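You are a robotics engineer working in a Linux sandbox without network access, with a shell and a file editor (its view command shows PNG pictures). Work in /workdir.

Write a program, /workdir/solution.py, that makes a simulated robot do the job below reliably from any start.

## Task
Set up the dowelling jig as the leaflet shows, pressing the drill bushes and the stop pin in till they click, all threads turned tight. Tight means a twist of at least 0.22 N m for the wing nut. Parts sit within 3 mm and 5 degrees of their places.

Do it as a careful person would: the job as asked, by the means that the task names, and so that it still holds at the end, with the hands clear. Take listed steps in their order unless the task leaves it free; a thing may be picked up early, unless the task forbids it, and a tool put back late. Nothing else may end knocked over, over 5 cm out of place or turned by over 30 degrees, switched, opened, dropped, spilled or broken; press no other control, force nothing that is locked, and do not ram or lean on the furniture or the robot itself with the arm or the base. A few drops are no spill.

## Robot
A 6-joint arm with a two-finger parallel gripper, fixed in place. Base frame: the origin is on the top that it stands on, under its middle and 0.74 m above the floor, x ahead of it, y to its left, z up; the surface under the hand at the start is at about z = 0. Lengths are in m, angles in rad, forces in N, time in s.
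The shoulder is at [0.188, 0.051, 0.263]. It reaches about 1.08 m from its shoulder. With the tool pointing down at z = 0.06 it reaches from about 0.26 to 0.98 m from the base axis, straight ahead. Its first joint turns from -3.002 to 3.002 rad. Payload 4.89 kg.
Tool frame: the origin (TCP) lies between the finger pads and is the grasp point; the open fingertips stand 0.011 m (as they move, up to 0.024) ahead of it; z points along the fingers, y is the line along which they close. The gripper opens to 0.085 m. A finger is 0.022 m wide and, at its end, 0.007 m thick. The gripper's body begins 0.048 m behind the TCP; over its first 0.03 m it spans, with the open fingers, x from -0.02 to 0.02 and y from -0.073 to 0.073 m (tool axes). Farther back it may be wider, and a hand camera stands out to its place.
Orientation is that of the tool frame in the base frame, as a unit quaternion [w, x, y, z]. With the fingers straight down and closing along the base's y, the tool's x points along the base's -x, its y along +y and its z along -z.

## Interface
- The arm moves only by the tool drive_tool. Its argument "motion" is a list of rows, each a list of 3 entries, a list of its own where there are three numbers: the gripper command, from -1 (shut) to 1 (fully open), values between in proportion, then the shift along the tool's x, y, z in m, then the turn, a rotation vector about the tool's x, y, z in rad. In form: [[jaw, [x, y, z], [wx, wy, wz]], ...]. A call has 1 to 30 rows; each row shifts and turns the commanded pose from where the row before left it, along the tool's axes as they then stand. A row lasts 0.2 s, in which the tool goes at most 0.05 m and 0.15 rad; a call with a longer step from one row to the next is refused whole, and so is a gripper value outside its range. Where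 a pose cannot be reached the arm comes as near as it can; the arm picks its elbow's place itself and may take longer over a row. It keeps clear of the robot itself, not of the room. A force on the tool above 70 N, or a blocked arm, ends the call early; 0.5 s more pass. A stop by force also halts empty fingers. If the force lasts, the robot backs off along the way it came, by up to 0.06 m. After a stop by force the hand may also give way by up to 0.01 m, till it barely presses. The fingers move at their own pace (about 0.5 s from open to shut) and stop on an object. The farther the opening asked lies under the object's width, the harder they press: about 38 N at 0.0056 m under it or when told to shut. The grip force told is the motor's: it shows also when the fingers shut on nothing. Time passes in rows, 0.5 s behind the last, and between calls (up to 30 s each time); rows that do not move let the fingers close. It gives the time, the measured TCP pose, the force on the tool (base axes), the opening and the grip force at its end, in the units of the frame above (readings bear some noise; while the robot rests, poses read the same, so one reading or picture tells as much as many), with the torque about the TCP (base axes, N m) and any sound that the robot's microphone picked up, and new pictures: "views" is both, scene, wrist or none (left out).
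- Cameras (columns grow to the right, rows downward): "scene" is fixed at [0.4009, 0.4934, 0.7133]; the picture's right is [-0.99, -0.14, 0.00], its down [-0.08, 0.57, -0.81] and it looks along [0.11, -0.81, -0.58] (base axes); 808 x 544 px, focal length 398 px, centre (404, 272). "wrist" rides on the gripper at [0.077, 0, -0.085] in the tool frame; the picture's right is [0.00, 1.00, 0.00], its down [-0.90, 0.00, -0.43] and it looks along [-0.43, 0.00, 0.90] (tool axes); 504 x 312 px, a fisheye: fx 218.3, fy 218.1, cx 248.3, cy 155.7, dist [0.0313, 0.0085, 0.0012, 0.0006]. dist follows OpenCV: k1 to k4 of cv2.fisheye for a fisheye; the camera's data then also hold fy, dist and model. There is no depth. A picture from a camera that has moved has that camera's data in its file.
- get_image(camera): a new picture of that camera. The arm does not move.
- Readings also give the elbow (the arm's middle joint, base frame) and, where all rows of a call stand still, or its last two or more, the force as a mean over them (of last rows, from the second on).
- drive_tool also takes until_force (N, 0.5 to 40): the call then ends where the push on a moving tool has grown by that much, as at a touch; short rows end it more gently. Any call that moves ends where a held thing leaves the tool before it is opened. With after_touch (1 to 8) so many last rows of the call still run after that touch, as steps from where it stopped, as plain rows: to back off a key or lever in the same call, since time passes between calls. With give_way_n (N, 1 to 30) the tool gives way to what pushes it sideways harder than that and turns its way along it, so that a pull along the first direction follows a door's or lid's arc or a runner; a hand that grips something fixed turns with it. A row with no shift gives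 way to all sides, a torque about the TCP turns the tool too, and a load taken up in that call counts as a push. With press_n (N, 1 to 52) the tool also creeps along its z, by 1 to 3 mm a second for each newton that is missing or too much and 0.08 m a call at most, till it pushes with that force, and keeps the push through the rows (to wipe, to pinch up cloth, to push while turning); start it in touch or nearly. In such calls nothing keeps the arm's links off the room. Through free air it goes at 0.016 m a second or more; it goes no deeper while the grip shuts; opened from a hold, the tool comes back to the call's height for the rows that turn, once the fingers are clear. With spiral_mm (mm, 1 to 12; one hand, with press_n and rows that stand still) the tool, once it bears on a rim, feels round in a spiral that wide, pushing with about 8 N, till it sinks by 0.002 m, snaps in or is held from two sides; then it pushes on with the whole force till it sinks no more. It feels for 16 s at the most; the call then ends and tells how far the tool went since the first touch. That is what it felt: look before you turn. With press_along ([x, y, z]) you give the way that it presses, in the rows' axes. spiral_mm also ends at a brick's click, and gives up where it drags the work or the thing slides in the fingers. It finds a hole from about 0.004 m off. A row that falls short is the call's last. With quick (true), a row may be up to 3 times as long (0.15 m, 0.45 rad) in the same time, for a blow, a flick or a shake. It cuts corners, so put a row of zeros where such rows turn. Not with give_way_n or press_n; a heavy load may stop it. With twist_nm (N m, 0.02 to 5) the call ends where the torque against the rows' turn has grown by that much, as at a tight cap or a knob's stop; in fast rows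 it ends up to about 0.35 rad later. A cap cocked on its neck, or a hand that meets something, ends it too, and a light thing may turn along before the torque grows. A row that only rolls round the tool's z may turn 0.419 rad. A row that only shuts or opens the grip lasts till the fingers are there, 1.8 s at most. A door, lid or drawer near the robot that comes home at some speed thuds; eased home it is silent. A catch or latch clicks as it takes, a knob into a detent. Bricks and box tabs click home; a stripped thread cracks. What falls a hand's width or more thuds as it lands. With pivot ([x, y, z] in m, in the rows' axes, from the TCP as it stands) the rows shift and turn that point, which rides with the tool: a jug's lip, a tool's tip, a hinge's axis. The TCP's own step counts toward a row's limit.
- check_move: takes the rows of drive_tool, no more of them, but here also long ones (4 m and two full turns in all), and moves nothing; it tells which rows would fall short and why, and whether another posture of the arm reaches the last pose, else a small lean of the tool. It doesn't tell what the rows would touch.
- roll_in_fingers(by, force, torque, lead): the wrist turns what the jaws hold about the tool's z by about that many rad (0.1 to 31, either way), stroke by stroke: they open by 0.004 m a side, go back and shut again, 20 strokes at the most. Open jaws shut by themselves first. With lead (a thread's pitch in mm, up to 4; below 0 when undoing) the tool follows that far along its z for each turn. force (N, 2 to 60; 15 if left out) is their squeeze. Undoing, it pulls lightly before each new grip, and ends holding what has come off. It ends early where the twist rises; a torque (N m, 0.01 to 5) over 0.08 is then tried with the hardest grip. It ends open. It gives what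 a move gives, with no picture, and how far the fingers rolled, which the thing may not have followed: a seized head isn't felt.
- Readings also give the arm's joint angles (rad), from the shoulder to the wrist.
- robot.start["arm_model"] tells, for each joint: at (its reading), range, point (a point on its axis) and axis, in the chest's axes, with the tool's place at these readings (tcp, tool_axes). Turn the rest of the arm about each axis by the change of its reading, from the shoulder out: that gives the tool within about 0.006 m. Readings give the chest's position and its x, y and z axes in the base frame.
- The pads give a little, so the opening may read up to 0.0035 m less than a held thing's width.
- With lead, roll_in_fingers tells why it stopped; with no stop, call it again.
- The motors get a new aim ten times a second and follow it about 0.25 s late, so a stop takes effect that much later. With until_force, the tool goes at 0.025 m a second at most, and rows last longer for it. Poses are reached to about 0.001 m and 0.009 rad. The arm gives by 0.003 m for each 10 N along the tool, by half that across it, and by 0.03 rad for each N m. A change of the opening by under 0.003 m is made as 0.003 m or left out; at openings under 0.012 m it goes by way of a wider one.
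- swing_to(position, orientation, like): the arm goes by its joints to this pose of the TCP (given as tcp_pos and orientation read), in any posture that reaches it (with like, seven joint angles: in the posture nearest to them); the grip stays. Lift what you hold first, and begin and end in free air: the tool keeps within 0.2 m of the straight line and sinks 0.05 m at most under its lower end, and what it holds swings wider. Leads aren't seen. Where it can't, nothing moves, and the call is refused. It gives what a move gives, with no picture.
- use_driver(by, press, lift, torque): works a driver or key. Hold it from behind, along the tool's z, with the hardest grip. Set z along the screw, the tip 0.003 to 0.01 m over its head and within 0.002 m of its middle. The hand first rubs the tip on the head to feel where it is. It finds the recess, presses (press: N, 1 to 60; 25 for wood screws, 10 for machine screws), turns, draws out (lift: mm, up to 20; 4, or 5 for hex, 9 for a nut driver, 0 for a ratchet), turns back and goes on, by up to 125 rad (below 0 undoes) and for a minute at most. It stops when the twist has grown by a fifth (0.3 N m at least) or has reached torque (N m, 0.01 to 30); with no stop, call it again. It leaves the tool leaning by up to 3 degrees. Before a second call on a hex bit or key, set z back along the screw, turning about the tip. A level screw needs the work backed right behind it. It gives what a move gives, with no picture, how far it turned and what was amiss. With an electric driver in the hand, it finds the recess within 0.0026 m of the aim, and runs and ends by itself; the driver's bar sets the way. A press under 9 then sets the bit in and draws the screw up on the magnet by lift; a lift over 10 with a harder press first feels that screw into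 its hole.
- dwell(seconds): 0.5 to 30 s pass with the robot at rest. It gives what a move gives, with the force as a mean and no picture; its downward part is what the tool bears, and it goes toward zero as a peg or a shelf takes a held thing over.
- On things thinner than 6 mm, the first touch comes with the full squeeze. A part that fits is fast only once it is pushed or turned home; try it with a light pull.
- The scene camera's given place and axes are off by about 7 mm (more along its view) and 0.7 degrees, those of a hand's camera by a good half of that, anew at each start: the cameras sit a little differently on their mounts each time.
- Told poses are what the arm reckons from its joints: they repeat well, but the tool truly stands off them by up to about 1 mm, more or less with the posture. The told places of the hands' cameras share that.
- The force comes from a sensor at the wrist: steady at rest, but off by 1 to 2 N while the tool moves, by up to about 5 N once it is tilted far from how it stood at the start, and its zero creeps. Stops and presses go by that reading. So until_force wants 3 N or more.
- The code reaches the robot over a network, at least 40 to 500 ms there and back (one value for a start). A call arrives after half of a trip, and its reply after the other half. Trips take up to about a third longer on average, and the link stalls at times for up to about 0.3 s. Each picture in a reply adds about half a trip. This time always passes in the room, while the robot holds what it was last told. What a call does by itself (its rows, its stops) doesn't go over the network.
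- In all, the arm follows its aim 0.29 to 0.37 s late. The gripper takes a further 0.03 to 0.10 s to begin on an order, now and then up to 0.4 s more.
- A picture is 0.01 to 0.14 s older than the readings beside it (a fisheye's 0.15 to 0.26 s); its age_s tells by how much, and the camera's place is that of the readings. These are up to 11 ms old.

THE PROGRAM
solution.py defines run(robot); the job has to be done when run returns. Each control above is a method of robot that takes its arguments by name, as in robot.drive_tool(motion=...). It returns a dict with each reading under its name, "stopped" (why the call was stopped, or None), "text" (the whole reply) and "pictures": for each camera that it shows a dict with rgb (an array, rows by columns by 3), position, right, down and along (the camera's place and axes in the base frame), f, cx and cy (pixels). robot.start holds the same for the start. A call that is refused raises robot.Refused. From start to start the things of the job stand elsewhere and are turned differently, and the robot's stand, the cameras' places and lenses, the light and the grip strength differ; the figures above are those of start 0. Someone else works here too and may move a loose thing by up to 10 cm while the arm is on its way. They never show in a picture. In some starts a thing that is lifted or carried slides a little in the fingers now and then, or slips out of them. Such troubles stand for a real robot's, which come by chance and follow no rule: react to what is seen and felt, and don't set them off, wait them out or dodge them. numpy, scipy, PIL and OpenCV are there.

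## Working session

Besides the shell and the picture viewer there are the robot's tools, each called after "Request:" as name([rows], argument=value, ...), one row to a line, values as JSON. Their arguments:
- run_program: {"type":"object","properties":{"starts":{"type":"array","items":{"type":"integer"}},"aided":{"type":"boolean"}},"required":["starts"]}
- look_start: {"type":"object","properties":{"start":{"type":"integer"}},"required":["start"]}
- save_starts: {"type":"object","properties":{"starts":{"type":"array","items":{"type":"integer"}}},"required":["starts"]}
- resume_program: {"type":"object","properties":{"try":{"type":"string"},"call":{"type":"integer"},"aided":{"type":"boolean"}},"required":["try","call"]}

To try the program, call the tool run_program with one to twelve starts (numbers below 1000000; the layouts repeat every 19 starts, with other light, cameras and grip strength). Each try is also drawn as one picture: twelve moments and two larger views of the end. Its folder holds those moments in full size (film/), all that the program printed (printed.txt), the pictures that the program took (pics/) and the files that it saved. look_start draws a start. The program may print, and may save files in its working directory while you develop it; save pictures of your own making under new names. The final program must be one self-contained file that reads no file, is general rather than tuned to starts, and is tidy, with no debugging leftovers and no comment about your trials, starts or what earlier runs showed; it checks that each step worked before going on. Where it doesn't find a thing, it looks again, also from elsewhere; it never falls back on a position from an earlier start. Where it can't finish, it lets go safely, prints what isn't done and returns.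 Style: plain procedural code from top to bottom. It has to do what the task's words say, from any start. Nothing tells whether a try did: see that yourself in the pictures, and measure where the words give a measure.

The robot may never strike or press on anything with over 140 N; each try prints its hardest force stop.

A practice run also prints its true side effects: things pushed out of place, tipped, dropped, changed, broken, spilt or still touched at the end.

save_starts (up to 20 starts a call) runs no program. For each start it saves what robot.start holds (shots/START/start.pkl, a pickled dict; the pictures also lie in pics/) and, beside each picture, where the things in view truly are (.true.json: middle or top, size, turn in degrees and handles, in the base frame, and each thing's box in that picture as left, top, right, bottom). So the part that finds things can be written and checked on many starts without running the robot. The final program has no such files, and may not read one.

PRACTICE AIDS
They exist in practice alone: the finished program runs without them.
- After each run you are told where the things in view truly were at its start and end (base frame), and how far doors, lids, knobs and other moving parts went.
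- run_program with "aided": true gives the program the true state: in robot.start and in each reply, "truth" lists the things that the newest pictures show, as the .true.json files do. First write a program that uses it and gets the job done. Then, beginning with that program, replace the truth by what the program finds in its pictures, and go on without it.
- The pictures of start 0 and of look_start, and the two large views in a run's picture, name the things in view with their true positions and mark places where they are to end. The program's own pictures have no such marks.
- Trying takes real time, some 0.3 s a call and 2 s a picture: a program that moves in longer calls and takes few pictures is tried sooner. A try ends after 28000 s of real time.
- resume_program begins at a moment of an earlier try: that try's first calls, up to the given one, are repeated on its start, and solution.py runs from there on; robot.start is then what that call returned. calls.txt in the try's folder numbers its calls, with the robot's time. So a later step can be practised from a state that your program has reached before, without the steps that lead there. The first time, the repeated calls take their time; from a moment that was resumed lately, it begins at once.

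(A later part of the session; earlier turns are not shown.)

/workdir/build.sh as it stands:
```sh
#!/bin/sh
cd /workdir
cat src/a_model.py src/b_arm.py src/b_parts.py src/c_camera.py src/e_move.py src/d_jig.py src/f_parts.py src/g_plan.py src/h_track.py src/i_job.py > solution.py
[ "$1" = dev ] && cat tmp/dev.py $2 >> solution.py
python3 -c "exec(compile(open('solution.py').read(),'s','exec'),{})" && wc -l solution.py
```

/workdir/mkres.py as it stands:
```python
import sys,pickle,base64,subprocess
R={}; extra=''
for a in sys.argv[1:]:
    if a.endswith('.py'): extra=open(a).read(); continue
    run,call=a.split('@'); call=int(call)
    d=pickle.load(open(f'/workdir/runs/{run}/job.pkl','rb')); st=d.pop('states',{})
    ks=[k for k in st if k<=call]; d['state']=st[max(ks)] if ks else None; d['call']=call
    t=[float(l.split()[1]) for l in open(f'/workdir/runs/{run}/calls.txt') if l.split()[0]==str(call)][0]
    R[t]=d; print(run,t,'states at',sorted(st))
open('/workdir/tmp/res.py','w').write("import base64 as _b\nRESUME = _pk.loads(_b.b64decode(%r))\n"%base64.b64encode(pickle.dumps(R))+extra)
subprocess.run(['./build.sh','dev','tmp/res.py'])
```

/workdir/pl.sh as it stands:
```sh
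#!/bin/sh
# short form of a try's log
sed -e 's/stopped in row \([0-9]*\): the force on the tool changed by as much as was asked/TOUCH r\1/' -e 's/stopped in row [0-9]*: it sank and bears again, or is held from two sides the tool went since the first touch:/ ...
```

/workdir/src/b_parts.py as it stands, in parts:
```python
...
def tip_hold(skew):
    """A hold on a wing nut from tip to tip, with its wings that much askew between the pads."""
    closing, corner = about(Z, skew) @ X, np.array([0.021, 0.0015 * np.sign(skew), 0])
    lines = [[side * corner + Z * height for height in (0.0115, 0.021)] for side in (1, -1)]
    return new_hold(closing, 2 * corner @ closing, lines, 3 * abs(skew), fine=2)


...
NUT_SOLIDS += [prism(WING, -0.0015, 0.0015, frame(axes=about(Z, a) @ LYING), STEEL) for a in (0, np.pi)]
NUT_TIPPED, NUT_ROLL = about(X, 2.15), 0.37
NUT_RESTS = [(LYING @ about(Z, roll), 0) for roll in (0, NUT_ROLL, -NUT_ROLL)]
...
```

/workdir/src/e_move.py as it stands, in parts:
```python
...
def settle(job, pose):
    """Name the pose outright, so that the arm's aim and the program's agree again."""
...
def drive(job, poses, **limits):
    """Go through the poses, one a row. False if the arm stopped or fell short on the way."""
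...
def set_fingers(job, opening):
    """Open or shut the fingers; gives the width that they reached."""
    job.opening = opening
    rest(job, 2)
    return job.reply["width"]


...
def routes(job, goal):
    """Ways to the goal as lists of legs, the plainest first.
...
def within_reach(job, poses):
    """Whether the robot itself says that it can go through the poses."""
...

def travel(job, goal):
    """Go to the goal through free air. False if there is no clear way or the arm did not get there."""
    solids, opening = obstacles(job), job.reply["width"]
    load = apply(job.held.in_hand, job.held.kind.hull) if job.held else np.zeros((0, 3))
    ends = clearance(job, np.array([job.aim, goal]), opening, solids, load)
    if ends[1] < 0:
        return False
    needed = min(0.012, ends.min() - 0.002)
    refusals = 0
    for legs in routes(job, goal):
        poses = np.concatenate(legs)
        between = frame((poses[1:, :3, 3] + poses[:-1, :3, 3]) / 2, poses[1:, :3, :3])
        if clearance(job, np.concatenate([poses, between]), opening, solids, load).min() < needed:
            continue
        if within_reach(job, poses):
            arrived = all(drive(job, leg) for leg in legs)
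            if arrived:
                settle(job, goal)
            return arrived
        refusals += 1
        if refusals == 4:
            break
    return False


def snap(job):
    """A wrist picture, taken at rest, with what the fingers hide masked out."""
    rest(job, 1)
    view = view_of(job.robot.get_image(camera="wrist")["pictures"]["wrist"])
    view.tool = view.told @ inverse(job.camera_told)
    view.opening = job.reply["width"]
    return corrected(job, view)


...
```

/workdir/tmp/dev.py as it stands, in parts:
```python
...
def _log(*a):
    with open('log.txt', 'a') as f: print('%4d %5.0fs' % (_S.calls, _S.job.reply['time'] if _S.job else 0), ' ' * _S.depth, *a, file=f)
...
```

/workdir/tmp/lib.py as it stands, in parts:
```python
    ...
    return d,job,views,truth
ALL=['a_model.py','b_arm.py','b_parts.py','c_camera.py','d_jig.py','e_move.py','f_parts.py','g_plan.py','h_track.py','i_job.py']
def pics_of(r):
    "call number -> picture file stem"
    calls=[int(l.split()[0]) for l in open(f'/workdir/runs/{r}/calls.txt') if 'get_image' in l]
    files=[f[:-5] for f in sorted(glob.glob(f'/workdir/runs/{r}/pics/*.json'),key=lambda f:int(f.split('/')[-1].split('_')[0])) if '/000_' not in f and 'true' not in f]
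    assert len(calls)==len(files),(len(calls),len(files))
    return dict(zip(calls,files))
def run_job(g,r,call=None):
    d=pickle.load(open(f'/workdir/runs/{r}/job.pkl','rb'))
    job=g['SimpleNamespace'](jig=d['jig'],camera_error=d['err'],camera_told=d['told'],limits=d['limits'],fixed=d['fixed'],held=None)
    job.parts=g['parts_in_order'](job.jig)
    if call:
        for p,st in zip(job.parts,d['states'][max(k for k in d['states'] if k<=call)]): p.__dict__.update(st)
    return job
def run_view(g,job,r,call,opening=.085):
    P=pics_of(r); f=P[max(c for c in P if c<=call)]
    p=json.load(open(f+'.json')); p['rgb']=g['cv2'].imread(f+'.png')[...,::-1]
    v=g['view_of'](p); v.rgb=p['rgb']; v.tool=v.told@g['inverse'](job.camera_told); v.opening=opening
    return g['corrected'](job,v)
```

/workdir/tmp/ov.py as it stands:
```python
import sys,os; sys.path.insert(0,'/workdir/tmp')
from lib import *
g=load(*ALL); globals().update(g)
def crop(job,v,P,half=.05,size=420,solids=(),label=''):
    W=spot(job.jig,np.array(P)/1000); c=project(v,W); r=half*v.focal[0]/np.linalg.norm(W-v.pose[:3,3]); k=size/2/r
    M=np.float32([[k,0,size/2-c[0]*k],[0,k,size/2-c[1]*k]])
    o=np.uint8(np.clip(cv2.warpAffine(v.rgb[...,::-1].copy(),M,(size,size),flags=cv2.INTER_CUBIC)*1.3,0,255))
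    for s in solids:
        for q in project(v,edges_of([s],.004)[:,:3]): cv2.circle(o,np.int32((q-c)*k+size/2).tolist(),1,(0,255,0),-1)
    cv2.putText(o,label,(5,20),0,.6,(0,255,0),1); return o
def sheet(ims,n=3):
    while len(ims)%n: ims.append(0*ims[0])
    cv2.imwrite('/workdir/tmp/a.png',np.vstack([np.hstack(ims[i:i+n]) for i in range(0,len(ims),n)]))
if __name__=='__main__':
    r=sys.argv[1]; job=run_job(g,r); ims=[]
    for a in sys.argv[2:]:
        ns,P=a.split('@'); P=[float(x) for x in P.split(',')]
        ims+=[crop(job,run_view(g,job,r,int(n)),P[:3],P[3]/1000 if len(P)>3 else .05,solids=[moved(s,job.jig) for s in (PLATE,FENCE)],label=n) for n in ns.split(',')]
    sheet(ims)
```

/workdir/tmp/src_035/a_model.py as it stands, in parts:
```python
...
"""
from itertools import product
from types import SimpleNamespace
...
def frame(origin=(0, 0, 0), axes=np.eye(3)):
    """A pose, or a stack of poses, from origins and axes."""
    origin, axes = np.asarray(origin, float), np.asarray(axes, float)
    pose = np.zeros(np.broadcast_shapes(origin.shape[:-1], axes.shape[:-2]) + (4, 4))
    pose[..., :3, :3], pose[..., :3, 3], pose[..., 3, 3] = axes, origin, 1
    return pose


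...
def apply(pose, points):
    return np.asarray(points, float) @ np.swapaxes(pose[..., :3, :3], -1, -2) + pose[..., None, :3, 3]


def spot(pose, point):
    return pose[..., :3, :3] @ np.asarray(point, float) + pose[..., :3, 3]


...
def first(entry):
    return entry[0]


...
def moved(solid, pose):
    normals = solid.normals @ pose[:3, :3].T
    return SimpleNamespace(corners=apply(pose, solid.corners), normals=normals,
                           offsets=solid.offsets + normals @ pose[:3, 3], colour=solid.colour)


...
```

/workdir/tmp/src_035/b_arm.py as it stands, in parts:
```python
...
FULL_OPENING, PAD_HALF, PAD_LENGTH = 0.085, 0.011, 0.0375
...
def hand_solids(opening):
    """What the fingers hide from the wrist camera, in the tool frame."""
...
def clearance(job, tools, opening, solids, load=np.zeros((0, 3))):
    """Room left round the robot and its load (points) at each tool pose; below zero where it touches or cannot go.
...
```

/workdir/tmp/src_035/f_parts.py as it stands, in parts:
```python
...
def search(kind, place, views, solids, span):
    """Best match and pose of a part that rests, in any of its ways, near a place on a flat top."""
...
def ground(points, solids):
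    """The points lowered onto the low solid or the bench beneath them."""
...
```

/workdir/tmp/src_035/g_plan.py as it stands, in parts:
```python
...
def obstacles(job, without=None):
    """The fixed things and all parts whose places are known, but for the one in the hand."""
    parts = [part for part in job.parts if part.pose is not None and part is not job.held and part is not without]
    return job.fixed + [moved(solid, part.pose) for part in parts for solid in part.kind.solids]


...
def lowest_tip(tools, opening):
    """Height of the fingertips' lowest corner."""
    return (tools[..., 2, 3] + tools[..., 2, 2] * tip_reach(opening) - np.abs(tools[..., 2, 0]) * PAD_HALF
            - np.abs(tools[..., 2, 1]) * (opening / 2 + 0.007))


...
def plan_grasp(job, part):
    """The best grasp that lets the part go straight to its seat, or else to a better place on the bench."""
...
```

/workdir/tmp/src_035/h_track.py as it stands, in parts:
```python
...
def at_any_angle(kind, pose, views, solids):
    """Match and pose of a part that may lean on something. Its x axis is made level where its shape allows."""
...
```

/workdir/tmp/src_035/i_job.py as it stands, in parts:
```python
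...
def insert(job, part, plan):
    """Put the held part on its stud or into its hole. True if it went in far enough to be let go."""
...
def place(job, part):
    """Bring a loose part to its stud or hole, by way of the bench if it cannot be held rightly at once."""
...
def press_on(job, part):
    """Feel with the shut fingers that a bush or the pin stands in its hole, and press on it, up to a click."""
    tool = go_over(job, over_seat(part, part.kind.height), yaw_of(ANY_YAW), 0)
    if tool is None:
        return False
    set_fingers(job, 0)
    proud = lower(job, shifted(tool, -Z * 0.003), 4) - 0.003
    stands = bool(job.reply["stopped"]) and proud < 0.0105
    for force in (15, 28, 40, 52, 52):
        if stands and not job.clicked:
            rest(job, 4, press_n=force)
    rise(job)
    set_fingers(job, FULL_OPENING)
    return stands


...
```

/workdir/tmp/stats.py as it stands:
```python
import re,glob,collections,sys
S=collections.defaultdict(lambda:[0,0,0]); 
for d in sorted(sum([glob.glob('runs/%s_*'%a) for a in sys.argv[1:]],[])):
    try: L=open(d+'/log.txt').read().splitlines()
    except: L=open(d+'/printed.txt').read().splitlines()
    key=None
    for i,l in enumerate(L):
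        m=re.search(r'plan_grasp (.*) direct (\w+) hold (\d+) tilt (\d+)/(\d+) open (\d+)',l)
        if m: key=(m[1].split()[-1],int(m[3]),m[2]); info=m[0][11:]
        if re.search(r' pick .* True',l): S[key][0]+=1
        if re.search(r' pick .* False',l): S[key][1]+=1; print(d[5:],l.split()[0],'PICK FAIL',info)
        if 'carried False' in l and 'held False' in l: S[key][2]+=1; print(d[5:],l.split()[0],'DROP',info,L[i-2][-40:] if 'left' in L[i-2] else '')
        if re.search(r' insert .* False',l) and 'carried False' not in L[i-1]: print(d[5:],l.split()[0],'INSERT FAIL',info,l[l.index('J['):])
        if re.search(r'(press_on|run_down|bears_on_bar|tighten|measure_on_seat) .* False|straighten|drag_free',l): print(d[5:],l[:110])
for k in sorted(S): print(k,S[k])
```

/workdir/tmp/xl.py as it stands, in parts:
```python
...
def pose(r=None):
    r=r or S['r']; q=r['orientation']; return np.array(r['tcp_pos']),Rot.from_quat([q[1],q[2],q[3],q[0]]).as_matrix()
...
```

```bash
cd /workdir && python3 - <<'E'
def sub(f,a,b,n=1):
    s=open('src/'+f).read(); assert s.count(a)==n,(f,a,s.count(a)); open('src/'+f,'w').write(s.replace(a,b))
s=open('src/e_move.py').read()
a=s.index('def travel(job, goal):'); b=s.index('def snap(job):')
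s=s[:a]+'''def clear_routes(job, goal):
    """The routes that have ample room, as they come, and after them the narrow ones, the roomiest first."""
    solids, opening, narrow = obstacles(job), job.reply["width"], []
    load = apply(job.held.in_hand, job.held.kind.hull) if job.held else np.zeros((0, 3))
    ends = clearance(job, np.array([job.aim, goal]), opening, solids, load)
    if ends[1] < 0:
        return
    for legs in routes(job, goal):
        poses = np.concatenate(legs)
        between = frame((poses[1:, :3, 3] + poses[:-1, :3, 3]) / 2, poses[1:, :3, :3])
        room = clearance(job, np.concatenate([poses, between]), opening, solids, load).min()
        if room >= min(0.012, ends.min() - 0.002):
            yield legs
        elif room > 0.003:
            narrow.append((room, legs))
    for _, legs in sorted(narrow, key=first, reverse=True):
        yield legs


def travel(job, goal):
    """Go to the goal through free air. False if there is no clear way or the arm did not get there."""
    for legs in islice(clear_routes(job, goal), 4):
        if within_reach(job, np.concatenate(legs)):
            arrived = all(drive(job, leg) for leg in legs)
            if arrived:
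                settle(job, goal)
            return arrived
    return False


'''+s[b:]
open('src/e_move.py','w').write(s)
sub('a_model.py','from itertools import product','from itertools import islice, product')
sub('i_job.py','''        if stands and not job.clicked:
''','''        if stands and (force < 30 or not job.clicked):
''')
sub('i_job.py','and press on it, up to a click."""','and press it past its click."""')
E
cat > tmp/t_r.py <<'E'
import sys; sys.path.insert(0,'tmp')
from ov import *
np.set_printoptions(precision=2,suppress=True,linewidth=200)
def rests(r,last,k,P,show=None,n=3):
    calls=[c for c in pics_of(r) if c<=last][-n:]
    job=run_job(g,r,calls[-1]); part=job.parts[k]; kind=part.kind; solids=obstacles(job,part)
    views=[run_view(g,job,r,c) for c in calls]; place=ground(spot(job.jig,np.array(P)/1000),solids); out=[]; ps=[]
    for i,(rest_,_) in enumerate(kind.rests):
        kk=SimpleNamespace(**{**vars(kind),'rests':[(rest_,0)]}); s,p=search(kk,place,views,solids,.012); out.append(s); ps.append(p)
    b=int(np.argmax(out)); s,p=at_any_angle(kind,ps[b],views,solids)
    if show is not None:
        show+=[crop(job,v,P,.03,300,[moved(x,ps[b]) for x in kind.solids],str(b)) for v in views]+[crop(job,views[-1],P,.03,300)]
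    print(r,calls,np.array(out),'free %.2f roll %.0f'%(s+.04,np.degrees(np.arcsin(p[2,0]))))
if __name__=='__main__':
  ims=[]
  rests('035_start2281',383,4,(-353,-239,9),ims)
  rests('035_start2281',411,4,(-347,-239,9),ims)
  rests('035_start2281',449,4,(89,-231,9),ims)
  sheet(ims,4)
E
python3 tmp/t_r.py
```

```text
035_start2281 [373, 378, 383] [0.39 0.23 0.47 0.11 0.34 0.12] free 0.52 roll -15
035_start2281 [401, 406, 411] [0.41 0.28 0.52 0.16 0.33 0.1 ] free 0.54 roll -15
035_start2281 [439, 444, 449] [0.36 0.46 0.28 0.14 0.29 0.12] free 0.49 roll 14
```

View /workdir/tmp/a.png

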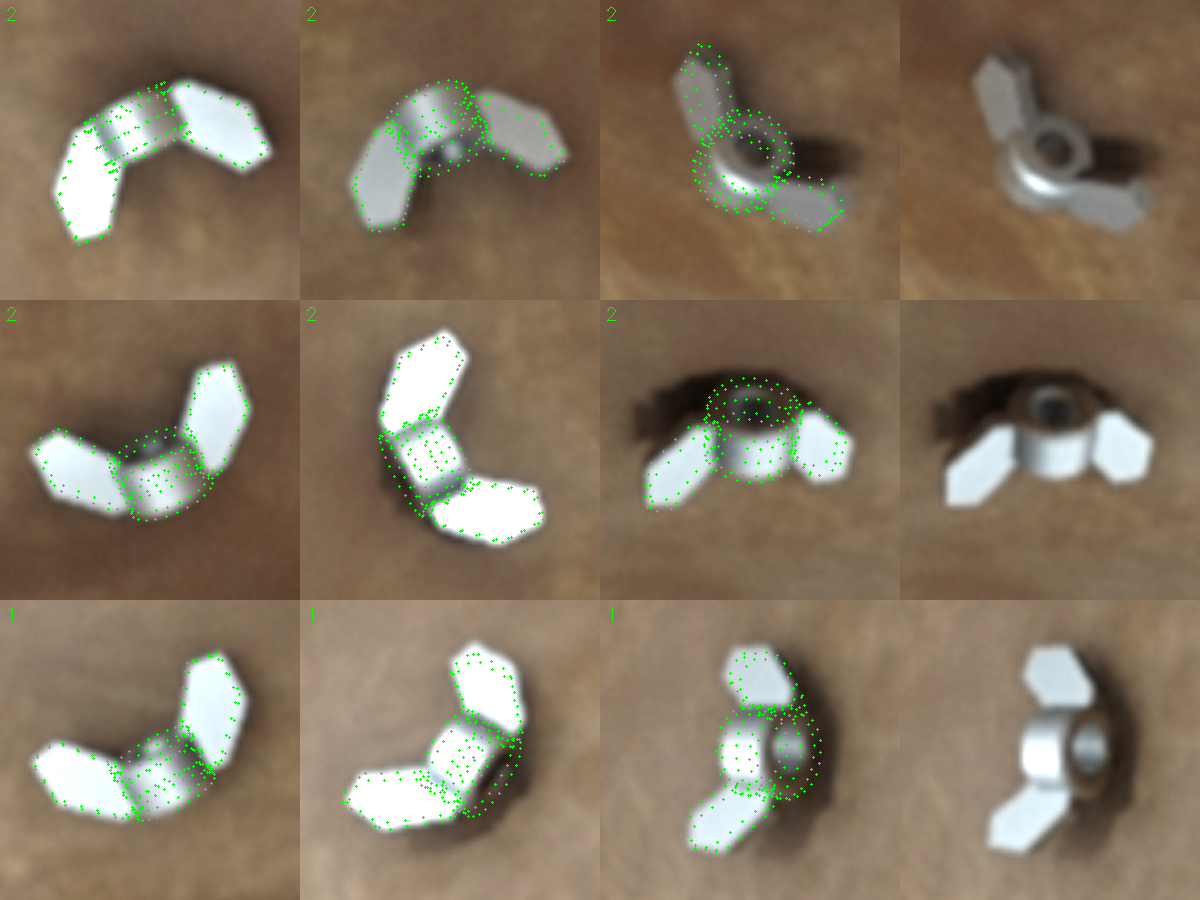

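```bash
cd /workdir && sed -i 's/about(X, 2.15), 0.37/about(X, 2.15), 0.3/' src/b_parts.py && sed -n 383,397p runs/035_start2281/calls.txt; cat > tmp/t_w.py <<'E'
import sys; sys.path.insert(0,'tmp')
from ov import *
np.set_printoptions(precision=3,suppress=True,linewidth=200)
r='035_start2281'; P=(-353,-239,9)
calls=[c for c in pics_of(r) if c<=396][-4:]; print(calls)
job=run_job(g,r,383); part=job.parts[4]; kind=part.kind; solids=obstacles(job,part); part.failed=[]
views=[run_view(g,job,r,c) for c in calls]
s,part.pose=search(kind,ground(spot(job.jig,np.array(P)/1000),solids),views,solids,.012); print(s)
pl=plan_grasp(job,part); T=part.pose@pl.spin@pl.grip; print([h is pl.hold for h in kind.holds].index(True),pl.grip,T,lowest_tip(T,pl.opening))
pads=[moved(x,T) for x in hand_solids(pl.hold.width)[1::2]]
sheet([crop(job,v,P,.04,400,pads) for v in views],2)
E
python3 tmp/t_w.py
```

```text
383 647.6 s get_image
384 651.0 s check_move
385 654.8 s drive_tool
386 655.8 s swing_to
387 656.8 s drive_tool
388 657.0 s get_image
389 658.9 s drive_tool
390 659.0 s check_move
391 660.0 s drive_tool
392 664.1 s drive_tool
393 665.5 s drive_tool
394 667.0 s drive_tool
395 668.4 s drive_tool
396 670.2 s drive_tool
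397 670.4 s check_move
[373, 378, 383, 388]
0.466314270910956
1 [[-0.18   0.955 -0.234  0.005]
 [ 0.582  0.296  0.758 -0.015]
 [ 0.793  0.    -0.609  0.022]
 [ 0.     0.     0.     1.   ]] [[-0.353  0.895  0.271  0.959]
 [ 0.71   0.445 -0.545 -0.37 ]
 [-0.609  0.    -0.793  0.025]
 [ 0.     0.     0.     1.   ]] 0.0019424066931037424
```

View /workdir/tmp/a.png

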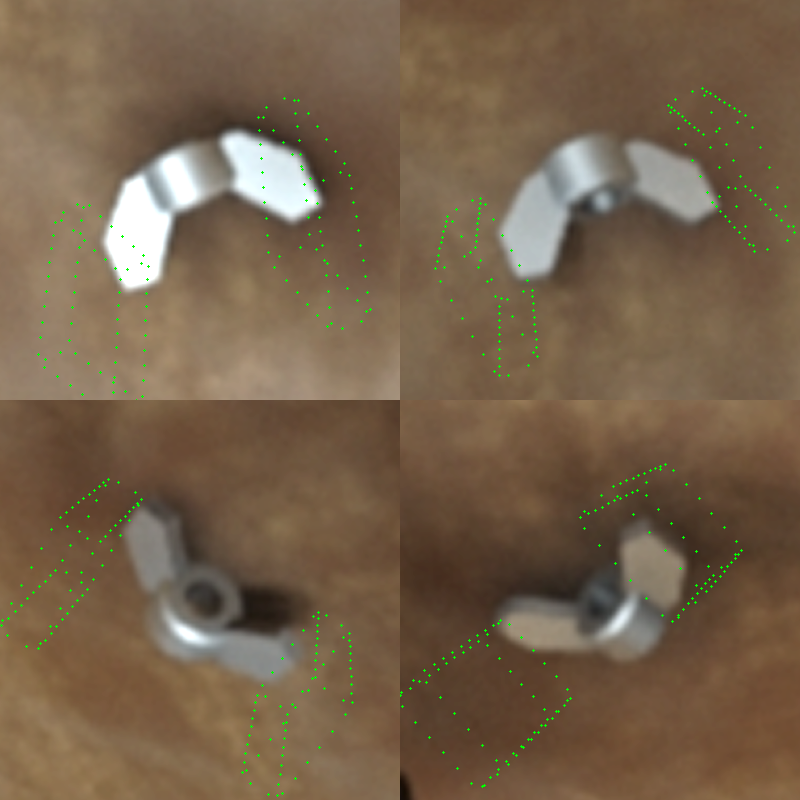

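```bash
cd /workdir && sed -i 's/lines, 3 \* abs(skew), fine=2)/lines, 3.7 * abs(skew), skew == 0, 2)/' src/b_parts.py && grep -n "abs(skew)" src/b_parts.py && python3 tmp/t_w.py
```

```text
89:    return new_hold(closing, 2 * corner @ closing, lines, 3.7 * abs(skew), skew == 0, 2)
[373, 378, 383, 388]
0.466314270910956
1 [[-0.18   0.955 -0.234  0.005]
 [ 0.582  0.296  0.758 -0.015]
 [ 0.793  0.    -0.609  0.022]
 [ 0.     0.     0.     1.   ]] [[-0.353  0.895  0.271  0.959]
 [ 0.71   0.445 -0.545 -0.37 ]
 [-0.609  0.    -0.793  0.025]
 [ 0.     0.     0.     1.   ]] 0.0019424066931037424
```

View /workdir/tmp/a.png

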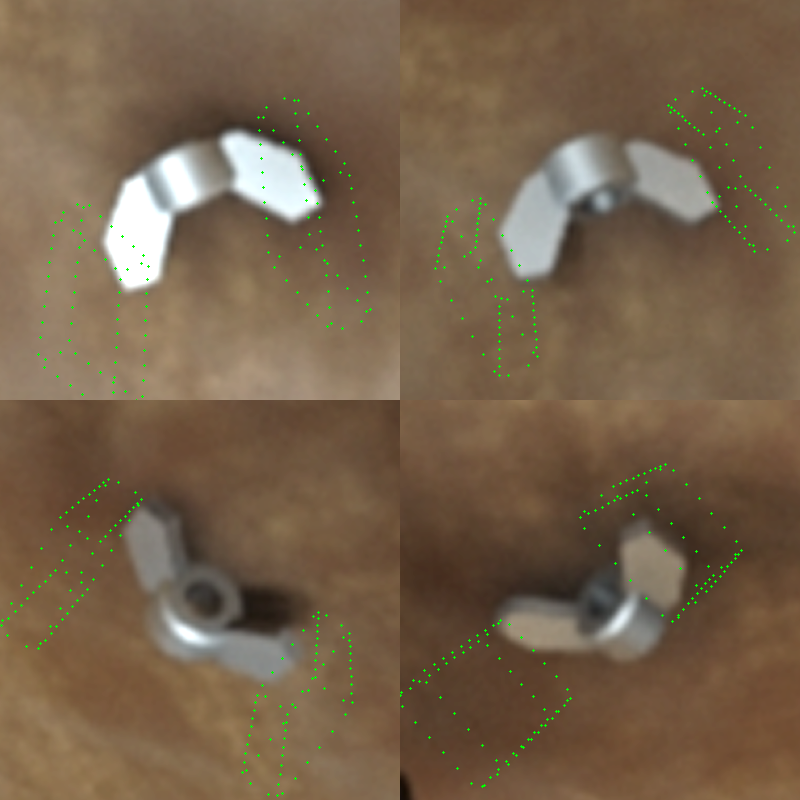

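```bash
cd /workdir && python3 tmp/stats.py 021 028 | grep -E "DROP|INSERT" | cut -c1-70; for l in "0 1 2 3 4 5 6 7 8 9" "10 11 12 13 14 15 16 17 18"; do python3 tmp/t_plan.py all $l & done | sort -n | cut -c1-330; wait
cat > tmp/x2.py <<'E'
_DROPS = [0.6, 0.8, 0.9, 1.0, 0.02]
_tr2 = travel
def travel(job, goal):
    if job.held and _DROPS:
        legs = next(clear_routes(job, goal), None)
        if legs is None: return False
        f = _DROPS.pop(0); poses = np.concatenate(legs); drive(job, poses[:max(1, int(f * len(poses)))])
        _log('LET FALL', f); set_fingers(job, FULL_OPENING); set_fingers(job, 0)
        return False
    return _tr2(job, goal)
def _MAIN(job):
    part = [p for p in job.parts if not p.fitted][0]
    print(place(job, part))
E
grep -h "> fit guide" runs/035_start2296/log.txt runs/035_start2290/log.txt runs/035_start2292/log.txt
```

```text
021_start24 552 DROP yellow bush direct True hold 0 tilt 30/60 open 12
021_start26 651 DROP blue bush direct True hold 0 tilt 0/0 open 12 d i
021_start31 205 DROP wing nut direct True hold 0 tilt 45/45 open 12 th
021_start32 290 DROP wing nut direct True hold 0 tilt 30/60 open 12 d 
028_start1140 362 DROP wing nut direct False hold 0 tilt 23/68 open 12
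028_start1140 425 INSERT FAIL wing nut direct True hold 0 tilt 0/0 ope
028_start1147 350 DROP wing nut direct True hold 0 tilt 38/53 open 12 
028_start1151 252 INSERT FAIL wing nut direct True hold 0 tilt 38/53 o
028_start1155 500 DROP yellow bush direct False hold 4 tilt 0/90 open 
028_start1156 353 DROP wing nut direct True hold 0 tilt 30/60 open 12 
028_start1156 410 DROP wing nut direct False hold 0 tilt 11/112 open 1
028_start1156 609 DROP yellow bush direct True hold 0 tilt 30/60 open 
028_start1157 741 DROP stop pin direct True hold 0 tilt 45/45 open 12 
0 ris 0/0 s0 a7.0|ris 0/0 s0 a5.0|gui 0/0 s0 a6.0|win STAGE(53->15) 23/68 s7 a1.3|win 38/53 s7 a1.1|red 30/60 s10 a2.2|yel STAGE(0->90) 0/90 s9 a8.0|blu 0/0 s5 a19.0|sto STAGE(0->90) h2 0/90 s25 a4.0 20
1 ris 0/0 s0 a7.0|ris 0/0 s0 a5.0|gui h1 0/0 s0 a6.0|win 45/45 s7 a0.9|win STAGE(60->15) 15/75 s7 a3.1|red STAGE(15->90) 15/75 s13 a3.2|yel STAGE(0->90) 15/90 s9 a3.0|blu 15/15 s6 a17.9|sto 30/60 s5 a0.9 18
2 ris 0/0 s0 a7.0|ris 0/0 s0 a5.0|gui 0/0 s0 a6.0|win 30/60 s7 a4.7|win 38/53 s7 a1.1|red STAGE(0->90) h4 30/90 s31 a3.7|yel 30/60 s10 a3.2 TIGHT4|blu 0/0 s5 a19.0|sto STAGE(0->90) 0/90 s6 a4.0 13
3 ris 0/0 s0 a5.0|ris 0/0 s0 a7.0|gui h1 0/0 s0 a6.0|win 38/53 s7 a1.1|win STAGE(60->23) 8/83 s7 a3.0|red STAGE(0->90) 15/90 s9 a2.3|yel 30/60 s10 a3.2|blu 0/0 s5 a19.0|sto STAGE(15->90) h5 6/84 s31 a0.7 16
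4 ris 0/0 s0 a7.0|ris 15/15 s0 a4.3|gui 0/0 s0 a6.0|win STAGE(60->15) 15/75 s7 a3.1|win 45/45 s7 a0.9|red 30/60 s10 a2.2|yel 30/60 s10 a3.2|blu 0/0 s5 a19.0|sto 30/60 s5 a0.9 12
5 ris 0/0 s0 a7.0|ris 0/0 s0 a7.0|gui 0/0 s0 a6.0|win 30/60 s7 a1.0|win 38/53 s7 a1.1|red 45/45 s11 a2.8|yel STAGE(0->90) h6 0/90 s36 a6.0|blu 0/0 s5 a19.0|sto STAGE(0->90) h4 0/90 s25 a4.0 13
6 ris 0/0 s0 a7.0|ris 0/0 s0 a7.0|gui h5 0/0 s0 a6.0|win STAGE(60->38) 8/97 s7 a3.2|win 38/53 s7 a1.1|red 45/45 s11 a2.8|yel STAGE(0->90) h4 0/90 s31 a4.0|blu 0/0 s5 a19.0|sto STAGE(0->90) 0/90 s5 a4.0 18
7 ris 0/0 s0 a7.0|ris 15/15 s0 a5.1|gui 0/0 s0 a6.0|win STAGE(45->23) 23/68 s7 a1.9|win 38/53 s7 a1.1|red 30/60 s10 a2.2|yel 30/60 s10 a3.2|blu 0/0 s5 a19.0|sto 30/60 s5 a0.9 11
8 ris 0/0 s0 a7.0|ris 15/15 s0 a5.1|gui 0/0 s0 a6.0|win 45/45 s7 a0.9|win STAGE(60->30) 0/90 s7 a5.0|red STAGE(15->90) h3 6/96 s35 a5.1|yel 0/0 s3 a25.0|blu 0/0 s5 a19.0|sto 30/60 s5 a0.9 12
9 ris 0/0 s0 a7.0|ris 0/0 s0 a7.0|gui h1 0/0 s0 a6.0|win 38/53 s7 a1.1|win STAGE(54->30) h4 8/84 s7 a3.2|red STAGE(0->90) h4 45/90 s31 a2.8|yel 30/60 s10 a3.2|blu 0/0 s5 a19.0|sto STAGE(0->90) 0/90 s9 a4.0 12
10 ris 0/0 s0 a5.0|ris 0/0 s0 a7.0|gui 0/0 s0 a6.0|win STAGE(23->90) 23/112 s7 a2.8|win 45/45 s7 a0.9|red 30/60 s10 a2.2|yel STAGE(0->90) 15/90 s9 a3.0|blu 0/0 s5 a19.0|sto 30/60 s5 a0.9 15
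11 ris 0/0 s0 a7.0|ris 0/0 s0 a7.0|gui 0/0 s0 a6.0|win STAGE(54->30) h4 8/84 s7 a3.2|win 38/53 s7 a1.1|red STAGE(0->90) 0/90 s9 a7.0|yel 30/60 s10 a3.2|blu 15/15 s6 a17.9|sto 30/60 s5 a0.9 14
12 ris 0/0 s0 a7.0|ris 0/0 s0 a7.0|gui 0/0 s0 a6.0|win 45/45 s7 a0.9|win 45/45 s7 a0.9|red 45/45 s11 a2.8|yel STAGE(0->90) 0/90 s9 a4.0|blu 0/0 s5 a19.0|sto STAGE(15->90) 15/105 s5 a3.3 14
13 ris 15/15 s0 a5.1|ris 0/0 s0 a7.0|gui 0/0 s0 a6.0|win 30/60 s7 a1.4|win 30/60 s7 a1.4|red 30/60 s10 a2.2|yel STAGE(0->90) h2 0/90 s34 a4.0|blu 0/0 s5 a19.0|sto 30/60 s5 a0.9 13
14 ris 15/15 s0 a5.5|ris 0/0 s0 a7.0|gui 0/0 s0 a6.0|win STAGE(54->30) h4 8/84 s7 a3.2|win 30/60 s7 a0.3|red 45/45 s11 a2.8|yel 30/60 s10 a3.2|blu 0/0 s5 a19.0|sto 30/60 s5 a0.9 10
15 ris 0/0 s0 a7.0|ris 0/0 s0 a7.0|gui 0/0 s0 a6.0|win 38/53 s7 a1.1|win 45/45 s7 a1.2|red 45/45 s11 a2.8|yel STAGE(0->90) h4 0/90 s31 a4.0|blu 0/0 s5 a19.0|sto 30/60 s5 a0.9 15
16 ris 0/0 s0 a7.0|ris 15/15 s0 a5.1|gui h1 0/0 s0 a6.0|win 30/60 s7 a0.7|win 30/60 s7 a1.4|red 45/45 s11 a2.8|yel 30/60 s10 a3.2|blu 0/0 s5 a19.0|sto STAGE(0->90) h3 0/90 s28 a4.0 12
17 ris 0/0 s0 a7.0|ris 0/0 s0 a5.0|gui 0/0 s0 a6.0|win 38/53 s7 a1.1|win 38/53 s7 a1.1|red STAGE(0->90) h4 45/90 s31 a2.8|yel 30/60 s10 a3.2|blu STAGE(45->90) 45/45 s12 a11.9 TIGHT4|sto STAGE(0->90) 0/90 s5 a6.0 TIGHT3 16
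18 ris 0/0 s0 a7.0|ris 0/0 s0 a7.0|gui 0/0 s0 a6.0|win STAGE(45->23) 23/68 s7 a1.3|win STAGE(0->90) h6 0/90 s14 a4.0|red 30/60 s10 a2.2|yel STAGE(0->90) 0/90 s9 a8.0|blu 0/0 s5 a19.0|sto STAGE(0->90) 0/90 s5 a4.0 19
 153   225s  > fit guide bar
 184   276s  > fit guide bar
 150   227s  > fit guide bar
```

```bash
cd /workdir && python3 mkres.py 035_start2296@153 035_start2292@150 tmp/x2.py
```

```text
1750 solution.py
035_start2296 225.5 states at [79, 117, 153, 188, 300, 415, 458, 504, 543, 576, 603]
035_start2292 227.0 states at [81, 113, 115, 150, 185, 311, 422, 466, 498, 541, 585, 611]
```

Request:
resume_program(try="035_start2296", call=153, aided=true)

```text
start 2296: the program ran to its end; ended at 2003 s after 983 calls; force stops 0; side effects: none; picture: runs/036_start2296/film.png
truly, at the start (base frame, m): jig riser middle [0.686, -0.264, 0.012], turned -54.0 degrees; jig riser middle [0.981, -0.057, 0.012], turned 129.0 degrees; guide bar middle [0.757, 0.079, 0.011], turned -174.0 degrees; red drill bush middle [0.367, 0.054, 0.012], turned -116.0 degrees; yellow drill bush middle [0.383, -0.303, 0.013], turned -37.0 degrees; blue drill bush middle [0.44, 0.042, 0.016], turned -61.0 degrees; stop pin middle [0.414, -0.147, 0.009], turned -77.0 degrees; wing nut middle [1.036, -0.21, 0.009], turned -72.0 degrees; wing nut middle [0.827, -0.068, 0.009], turned 54.0 degrees; jig leaflet middle [0.686, -0.419, 0.133], turned 177.0 degrees; layout dye tin middle [0.778, -0.498, 0.568], turned -178.0 degrees
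truly, at the end (base frame, m): jig riser middle [0.711, -0.152, 0.03], turned -48.0 degrees; jig riser middle [0.489, -0.152, 0.03], turned 136.0 degrees; guide bar middle [0.612, 0.001, 0.018], turned -173.0 degrees; red drill bush middle [0.367, 0.054, 0.012], turned -116.0 degrees; yellow drill bush middle [0.383, -0.303, 0.013], turned -37.0 degrees; blue drill bush middle [0.44, 0.042, 0.016], turned -61.0 degrees; stop pin middle [0.414, -0.147, 0.009], turned -77.0 degrees; wing nut middle [0.827, -0.068, 0.009], turned 54.0 degrees; jig leaflet middle [0.686, -0.419, 0.133], turned 177.0 degrees
False
real 2095 s
```

Request:
resume_program(try="035_start2292", call=150, aided=true)

```text
start 2292: the program ran to its end; ended at 482 s after 167 calls; force stops 0; side effects: none; picture: runs/037_start2292/film.png
truly, at the start (base frame, m): jig riser middle [0.375, -0.068, 0.012], turned 80.0 degrees; jig riser middle [0.406, -0.135, 0.012], turned -69.0 degrees; guide bar middle [0.563, -0.542, 0.011], turned 153.0 degrees; red drill bush middle [0.491, -0.366, 0.012], turned 132.0 degrees; yellow drill bush middle [0.83, -0.441, 0.013], turned -151.0 degrees; blue drill bush middle [0.791, -0.351, 0.016], turned 85.0 degrees; stop pin middle [0.776, -0.6, 0.009], turned 165.0 degrees; wing nut middle [0.34, -0.23, 0.009], turned 85.0 degrees; wing nut middle [0.416, -0.245, 0.009], turned 17.0 degrees
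truly, at the end (base frame, m): jig riser middle [0.524, -0.168, 0.03], turned 77.0 degrees; jig riser middle [0.681, -0.323, 0.03], turned -69.0 degrees; guide bar middle [0.572, -0.367, 0.027], turned -119.0 degrees; red drill bush middle [0.491, -0.366, 0.012], turned 132.0 degrees; yellow drill bush middle [0.83, -0.441, 0.013], turned -151.0 degrees; blue drill bush middle [0.791, -0.351, 0.016], turned 85.0 degrees; stop pin middle [0.776, -0.6, 0.009], turned 165.0 degrees; wing nut middle [0.34, -0.23, 0.009], turned 85.0 degrees; wing nut middle [0.416, -0.245, 0.009], turned 17.0 degrees; jig leaflet middle [0.706, -0.015, 0.133], turned -34.0 degrees
False
real 599 s
```

```bash
cd /workdir && for r in 036_start2296 037_start2292; do echo == $r; ./pl.sh $r 160 | head -70; done
```

```text
== 036_start2296
 164   239s   inspect guide bar 0.47 n2 J[-156.6 -207.4   11. ] tilt 0 | err [0.  0.3 0. ] tt 0 dyaw -0.7
 164   239s  plan_grasp guide bar direct True hold 1 tilt 0/0 open 12  
 175   265s  pick guide bar True J[-156.6 -207.4   71. ] tilt 0 | err [0.1 0.3 0. ] tt 0 dyaw -0.7 sc 0.5
 176   270s   LET FALL 0.6
 178   273s   carried False held False
 178   273s  insert guide bar False J[-82.9 -68.8 111.3] tilt 0 | err [  6.  -61.   93.3] tt 90 dyaw -4.6 
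 186   284s   inspect guide bar 0.00 n0 no pose
 201   298s   candidates guide bar 0  
 241   369s   candidates guide bar 1  
 256   420s   inspect guide bar 0.30 n3 J[ -76.1 -128.1   17.8] tilt 84 | err [-0.7 -1.8 -0.2] tt 90 dyaw -0.3
 331   507s   candidates guide bar 1  
 346   558s   inspect guide bar 0.29 n3 J[ -77.9 -127.4   18.6] tilt 83 | err [ 1.1 -2.5  0.6] tt 90 dyaw -0.3
 346   558s  plan_grasp guide bar None  
 351   576s   . {uf: 4} z 59.8 F [0.1, -0.5, 0.4] Tz -0.03 w 0.0 q 0.02 TOUCH r24
 352   581s   . {pn: 4} z 59.9 F [2.7, -1.4, 3.3] Tz 0.01 w 0.0 q 0.03 
 354   587s  drag_free guide bar None J[ -42.3 -137.1   17.8] tilt 84 | err [-2.5 -1.7 -0.2] tt 90 dyaw -0.3 
 369   612s   inspect guide bar 0.39 n3 J[ -44.8 -137.9   18. ] tilt 90 | err [ 0.1 -0.9  0. ] tt 90 dyaw -0.4
 369   612s  plan_grasp guide bar None  
 374   629s   . {uf: 4} z 59.8 F [0.4, -0.1, 0.6] Tz 0.0 w 0.0 q 0.04 TOUCH r23
 375   634s   . {pn: 4} z 59.9 F [2.7, 1.3, 4.5] Tz -0.03 w 0.0 q 0.01 
 377   641s  drag_free guide bar None J[ -11.  -128.8   18. ] tilt 90 | err [-1.7  0.1  0. ] tt 90 dyaw -0.4 
 392   666s   inspect guide bar 0.27 n3 J[ -14.2 -126.2   17.7] tilt 99 | err [ 1.4 -2.5 -0.3] tt 90 dyaw -0.4
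 407   688s   candidates guide bar 0  
 447   757s   candidates guide bar 1  
 462   810s   inspect guide bar 0.30 n3 J[ -12.1 -129.5   18. ] tilt 90 | err [-0.7  0.8  0. ] tt 90 dyaw -0.2
 537   900s   candidates guide bar 1  
 552   956s   inspect guide bar 0.27 n3 J[ -14.2 -126.5   17.7] tilt 99 | err [ 1.4 -2.2 -0.3] tt 90 dyaw -0.4
 552   956s  plan_grasp guide bar None  
 557   974s   . {uf: 4} z 60.1 F [0.2, 0.5, 0.4] Tz 0.01 w 0.0 q 0.02 TOUCH r23
 558   979s   . {pn: 4} z 59.8 F [-2.6, 0.3, 3.5] Tz -0.01 w 0.0 q 0.04 
 560   986s  drag_free guide bar None J[ -47.1 -129.6   18. ] tilt 90 | err [ 3.3 -0.2  0. ] tt 90 dyaw -0.2 
 575  1012s   inspect guide bar 0.31 n3 J[ -44.8 -128.3   18.4] tilt 86 | err [ 1.1 -1.5  0.4] tt 90 dyaw -0.4
 590  1033s   candidates guide bar 0  
 626  1097s   CHK would fall short: row 6, 7, 8, 9, 10, 11, 12, 13 (row 6: the arm would meet the robot's body; short by 0.007 m
 627  1097s   CHK would fall short: row 15 (row 15: the arm would meet the robot's body; short by 0.031 m and 0.0 rad; no clear 
 628  1097s   CHK would fall short: row 22 (row 22: the arm would meet the robot's body; short by 0.006 m and 0.017 rad; no clea
 629  1097s   CHK would fall short: row 22 (row 22: the arm would meet the robot's body; short by 0.006 m and 0.017 rad; no clea
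 629  1097s   travel failed [235.84  27.92 268.15] [-0.81 -0.92  2.48  1.35  1.52  0.23]
 630  1097s   CHK would fall short: row 3, 4, 5, 6, 7, 8, 9, 10, 11, 12, 13, 14, 15, 16 (row 3: the arm would meet the robot's b
 631  1097s   CHK would fall short: row 3, 4, 5, 6, 7, 8, 9, 10, 11, 12, 13, 14, 15, 16 (row 3: the arm would meet the robot's b
 632  1097s   CHK would fall short: row 3, 4, 5, 6, 7, 8, 9, 10, 11, 12, 13, 14, 15, 16 (row 3: the arm would meet the robot's b
 633  1097s   CHK would fall short: row 3, 4, 5, 6, 7, 8, 9, 10, 11, 12, 13, 14, 15, 16 (row 3: the arm would meet the robot's b
 633  1097s   travel failed [255.12  46.71 268.15] [-0.5  -0.73  2.44  1.48  1.57  0.02]
 634  1097s   CHK would fall short: row 4, 5, 6, 7, 8, 9, 10, 11, 12, 13, 14, 15, 16, 17, 18 (row 4: the arm would meet the robo
 635  1097s   CHK would fall short: row 4, 5, 6, 7, 8, 9, 10, 11, 12, 13, 14, 15, 16, 17, 18 (row 4: the arm would meet the robo
 636  1097s   CHK would fall short: row 4, 5, 6, 7, 8, 9, 10, 11, 12, 13, 14, 15, 16, 17, 18 (row 4: the arm would meet the robo
 637  1097s   CHK would fall short: row 4, 5, 6, 7, 8, 9, 10, 11, 12, 13, 14, 15, 16, 17, 18 (row 4: the arm would meet the robo
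 637  1097s   travel failed [262.42  72.63 268.15] [-0.25 -0.64  2.41  1.56  1.63 -0.25]
 638  1097s   CHK would fall short: row 4, 5, 6, 7, 8, 9, 10, 11, 12, 13, 14, 15, 16, 17, 18, 19, 20 (row 4: the arm would meet 
 639  1097s   CHK would fall short: row 4, 5, 6, 7, 8, 9, 10, 11, 12, 13, 14, 15, 16, 17, 18, 19, 20 (row 4: the arm would meet 
 640  1097s   CHK would fall short: row 4, 5, 6, 7, 8, 9, 10, 11, 12, 13, 14, 15, 16, 17, 18, 19, 20 (row 4: the arm would meet 
 641  1097s   CHK would fall short: row 4, 5, 6, 7, 8, 9, 10, 11, 12, 13, 14, 15, 16, 17, 18, 19, 20 (row 4: the arm would meet 
 642  1097s   CHK would fall short: row 6, 7, 8, 9, 10 (row 6: the arm would meet the robot's body; short by 0.01 m and 0.122 ra
 643  1097s   CHK would fall short: row 6, 7, 8, 9, 10 (row 6: the arm would meet the robot's body; short by 0.01 m and 0.122 ra
 644  1097s   CHK would fall short: row 6, 7, 8, 9, 10 (row 6: the arm would meet the robot's body; short by 0.01 m and 0.122 ra
 645  1097s   CHK would fall short: row 6, 7, 8, 9, 10 (row 6: the arm would meet the robot's body; short by 0.01 m and 0.122 ra
 651  1109s   candidates guide bar 1  
 661  1153s   inspect guide bar 0.43 n2 J[ -44.  -129.4   18. ] tilt 90 | err [ 0.2 -0.4  0. ] tt 90 dyaw -0.2
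 661  1153s  plan_grasp guide bar None  
 666  1167s   . {uf: 4} z 59.8 F [0.0, 0.1, 1.2] Tz 0.0 w 0.0 q 0.04 TOUCH r23
 667  1172s   . {pn: 4} z 59.8 F [2.7, 0.4, 4.6] Tz 0.0 w 0.0 q 0.02 
 669  1178s  drag_free guide bar None J[  -9.  -129.3   18. ] tilt 90 | err [-3.8  0.6  0. ] tt 90 dyaw -0.2 
 684  1205s   inspect guide bar 0.29 n3 J[ -13.1 -126.3   17.5] tilt 98 | err [ 0.3 -2.4 -0.5] tt 90 dyaw -0.4
 699  1228s   candidates guide bar 0  
 739  1296s   candidates guide bar 1  
 754  1341s   inspect guide bar 0.30 n3 J[ -11.1 -129.7   18. ] tilt 90 | err [-1.7  1.   0. ] tt 90 dyaw -0.2
 829  1430s   candidates guide bar 1  
 844  1476s   inspect guide bar 0.27 n3 J[ -13.1 -126.2   17.5] tilt 98 | err [ 0.3 -2.5 -0.5] tt 90 dyaw -0.4
 844  1476s  plan_grasp guide bar None  
 849  1495s   . {uf: 4} z 59.8 F [-0.6, 0.5, 1.2] Tz -0.01 w 0.0 q 0.02 TOUCH r23
== 037_start2292
 161   241s   inspect guide bar 0.44 n2 J[ 180.7 -213.6   11. ] tilt 0 | err [-0.7  0.3  0. ] tt 0 dyaw -0.2
 161   241s  plan_grasp guide bar direct True hold 0 tilt 0/0 open 12  
 172   267s  pick guide bar True J[ 180.2 -213.4   71.1] tilt 0 | err [-0.9 -0.2  0.1] tt 0 dyaw -0.2 sc 0.46
 173   272s   LET FALL 0.6
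 174   272s   . {} z 130.0 F [0.0, 0.0, -0.3] Tz -0.01 w 85.2 q 1.28  heard: thud
 175   275s   carried False held False
 175   275s  insert guide bar False J[ 94.  -70.3 112.8] tilt 0 | err [ 29.9 -12.   85.8] tt 7 dyaw -1.2 
 183   284s   inspect guide bar 0.00 n0 no pose
 198   300s   candidates guide bar 0  
 239   374s   candidates guide bar 0  
 317   482s   candidates guide bar 0  
 317   482s  locate guide bar False no pose 
```

```bash
cd /workdir; head -3 runs/037_start2292/calls.txt; grep -c get_image runs/037_start2292/calls.txt; ls runs/037_start2292/pics | sort -n | head -8; ls runs/037_start2292/pics | wc -l
```

```text
1 0.1 s get_image
2 1.1 s drive_tool
3 1.1 s get_image
57
177_wrist.json
177_wrist.png
183_wrist.json
183_wrist.png
189_wrist.json
189_wrist.png
195_wrist.json
195_wrist.png
62
```

```bash
cd /workdir && python3 - <<'E'
s=open('tmp/lib.py').read()
s=s.replace("    assert len(calls)==len(files),(len(calls),len(files))\n    return dict(zip(calls,files))","    return dict(list(zip(calls[::-1],files[::-1]))[::-1])")
open('tmp/lib.py','w').write(s)
import sys; sys.path.insert(0,'tmp')
from lib import *
for r in ('037_start2292','036_start2296'): print([(c,f[-9:-6]) for c,f in pics_of(r).items()][:14])
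E
cat > tmp/t_b.py <<'E'
import sys; sys.path.insert(0,'tmp')
from ov import *
ims=[]
for r,calls,P in (('037_start2292',(183,188,193),(124,-40,27)),('036_start2296',(186,191,196),(-77,-128,18))):
    job=run_job(g,r); ims+=[crop(job,run_view(g,job,r,c),P,.17,420,label=str(c)) for c in calls]
sheet(ims)
E
python3 tmp/t_b.py
```

```text
[(150, '177'), (156, '183'), (161, '189'), (166, '195'), (183, '213'), (188, '219'), (193, '224'), (198, '229'), (203, '235'), (208, '240'), (214, '247'), (219, '252'), (224, '257'), (229, '262')]
[(153, '179'), (159, '185'), (164, '191'), (169, '197'), (186, '215'), (191, '221'), (196, '226'), (201, '231'), (206, '237'), (211, '242'), (216, '247'), (221, '253'), (226, '258'), (231, '263')]
```

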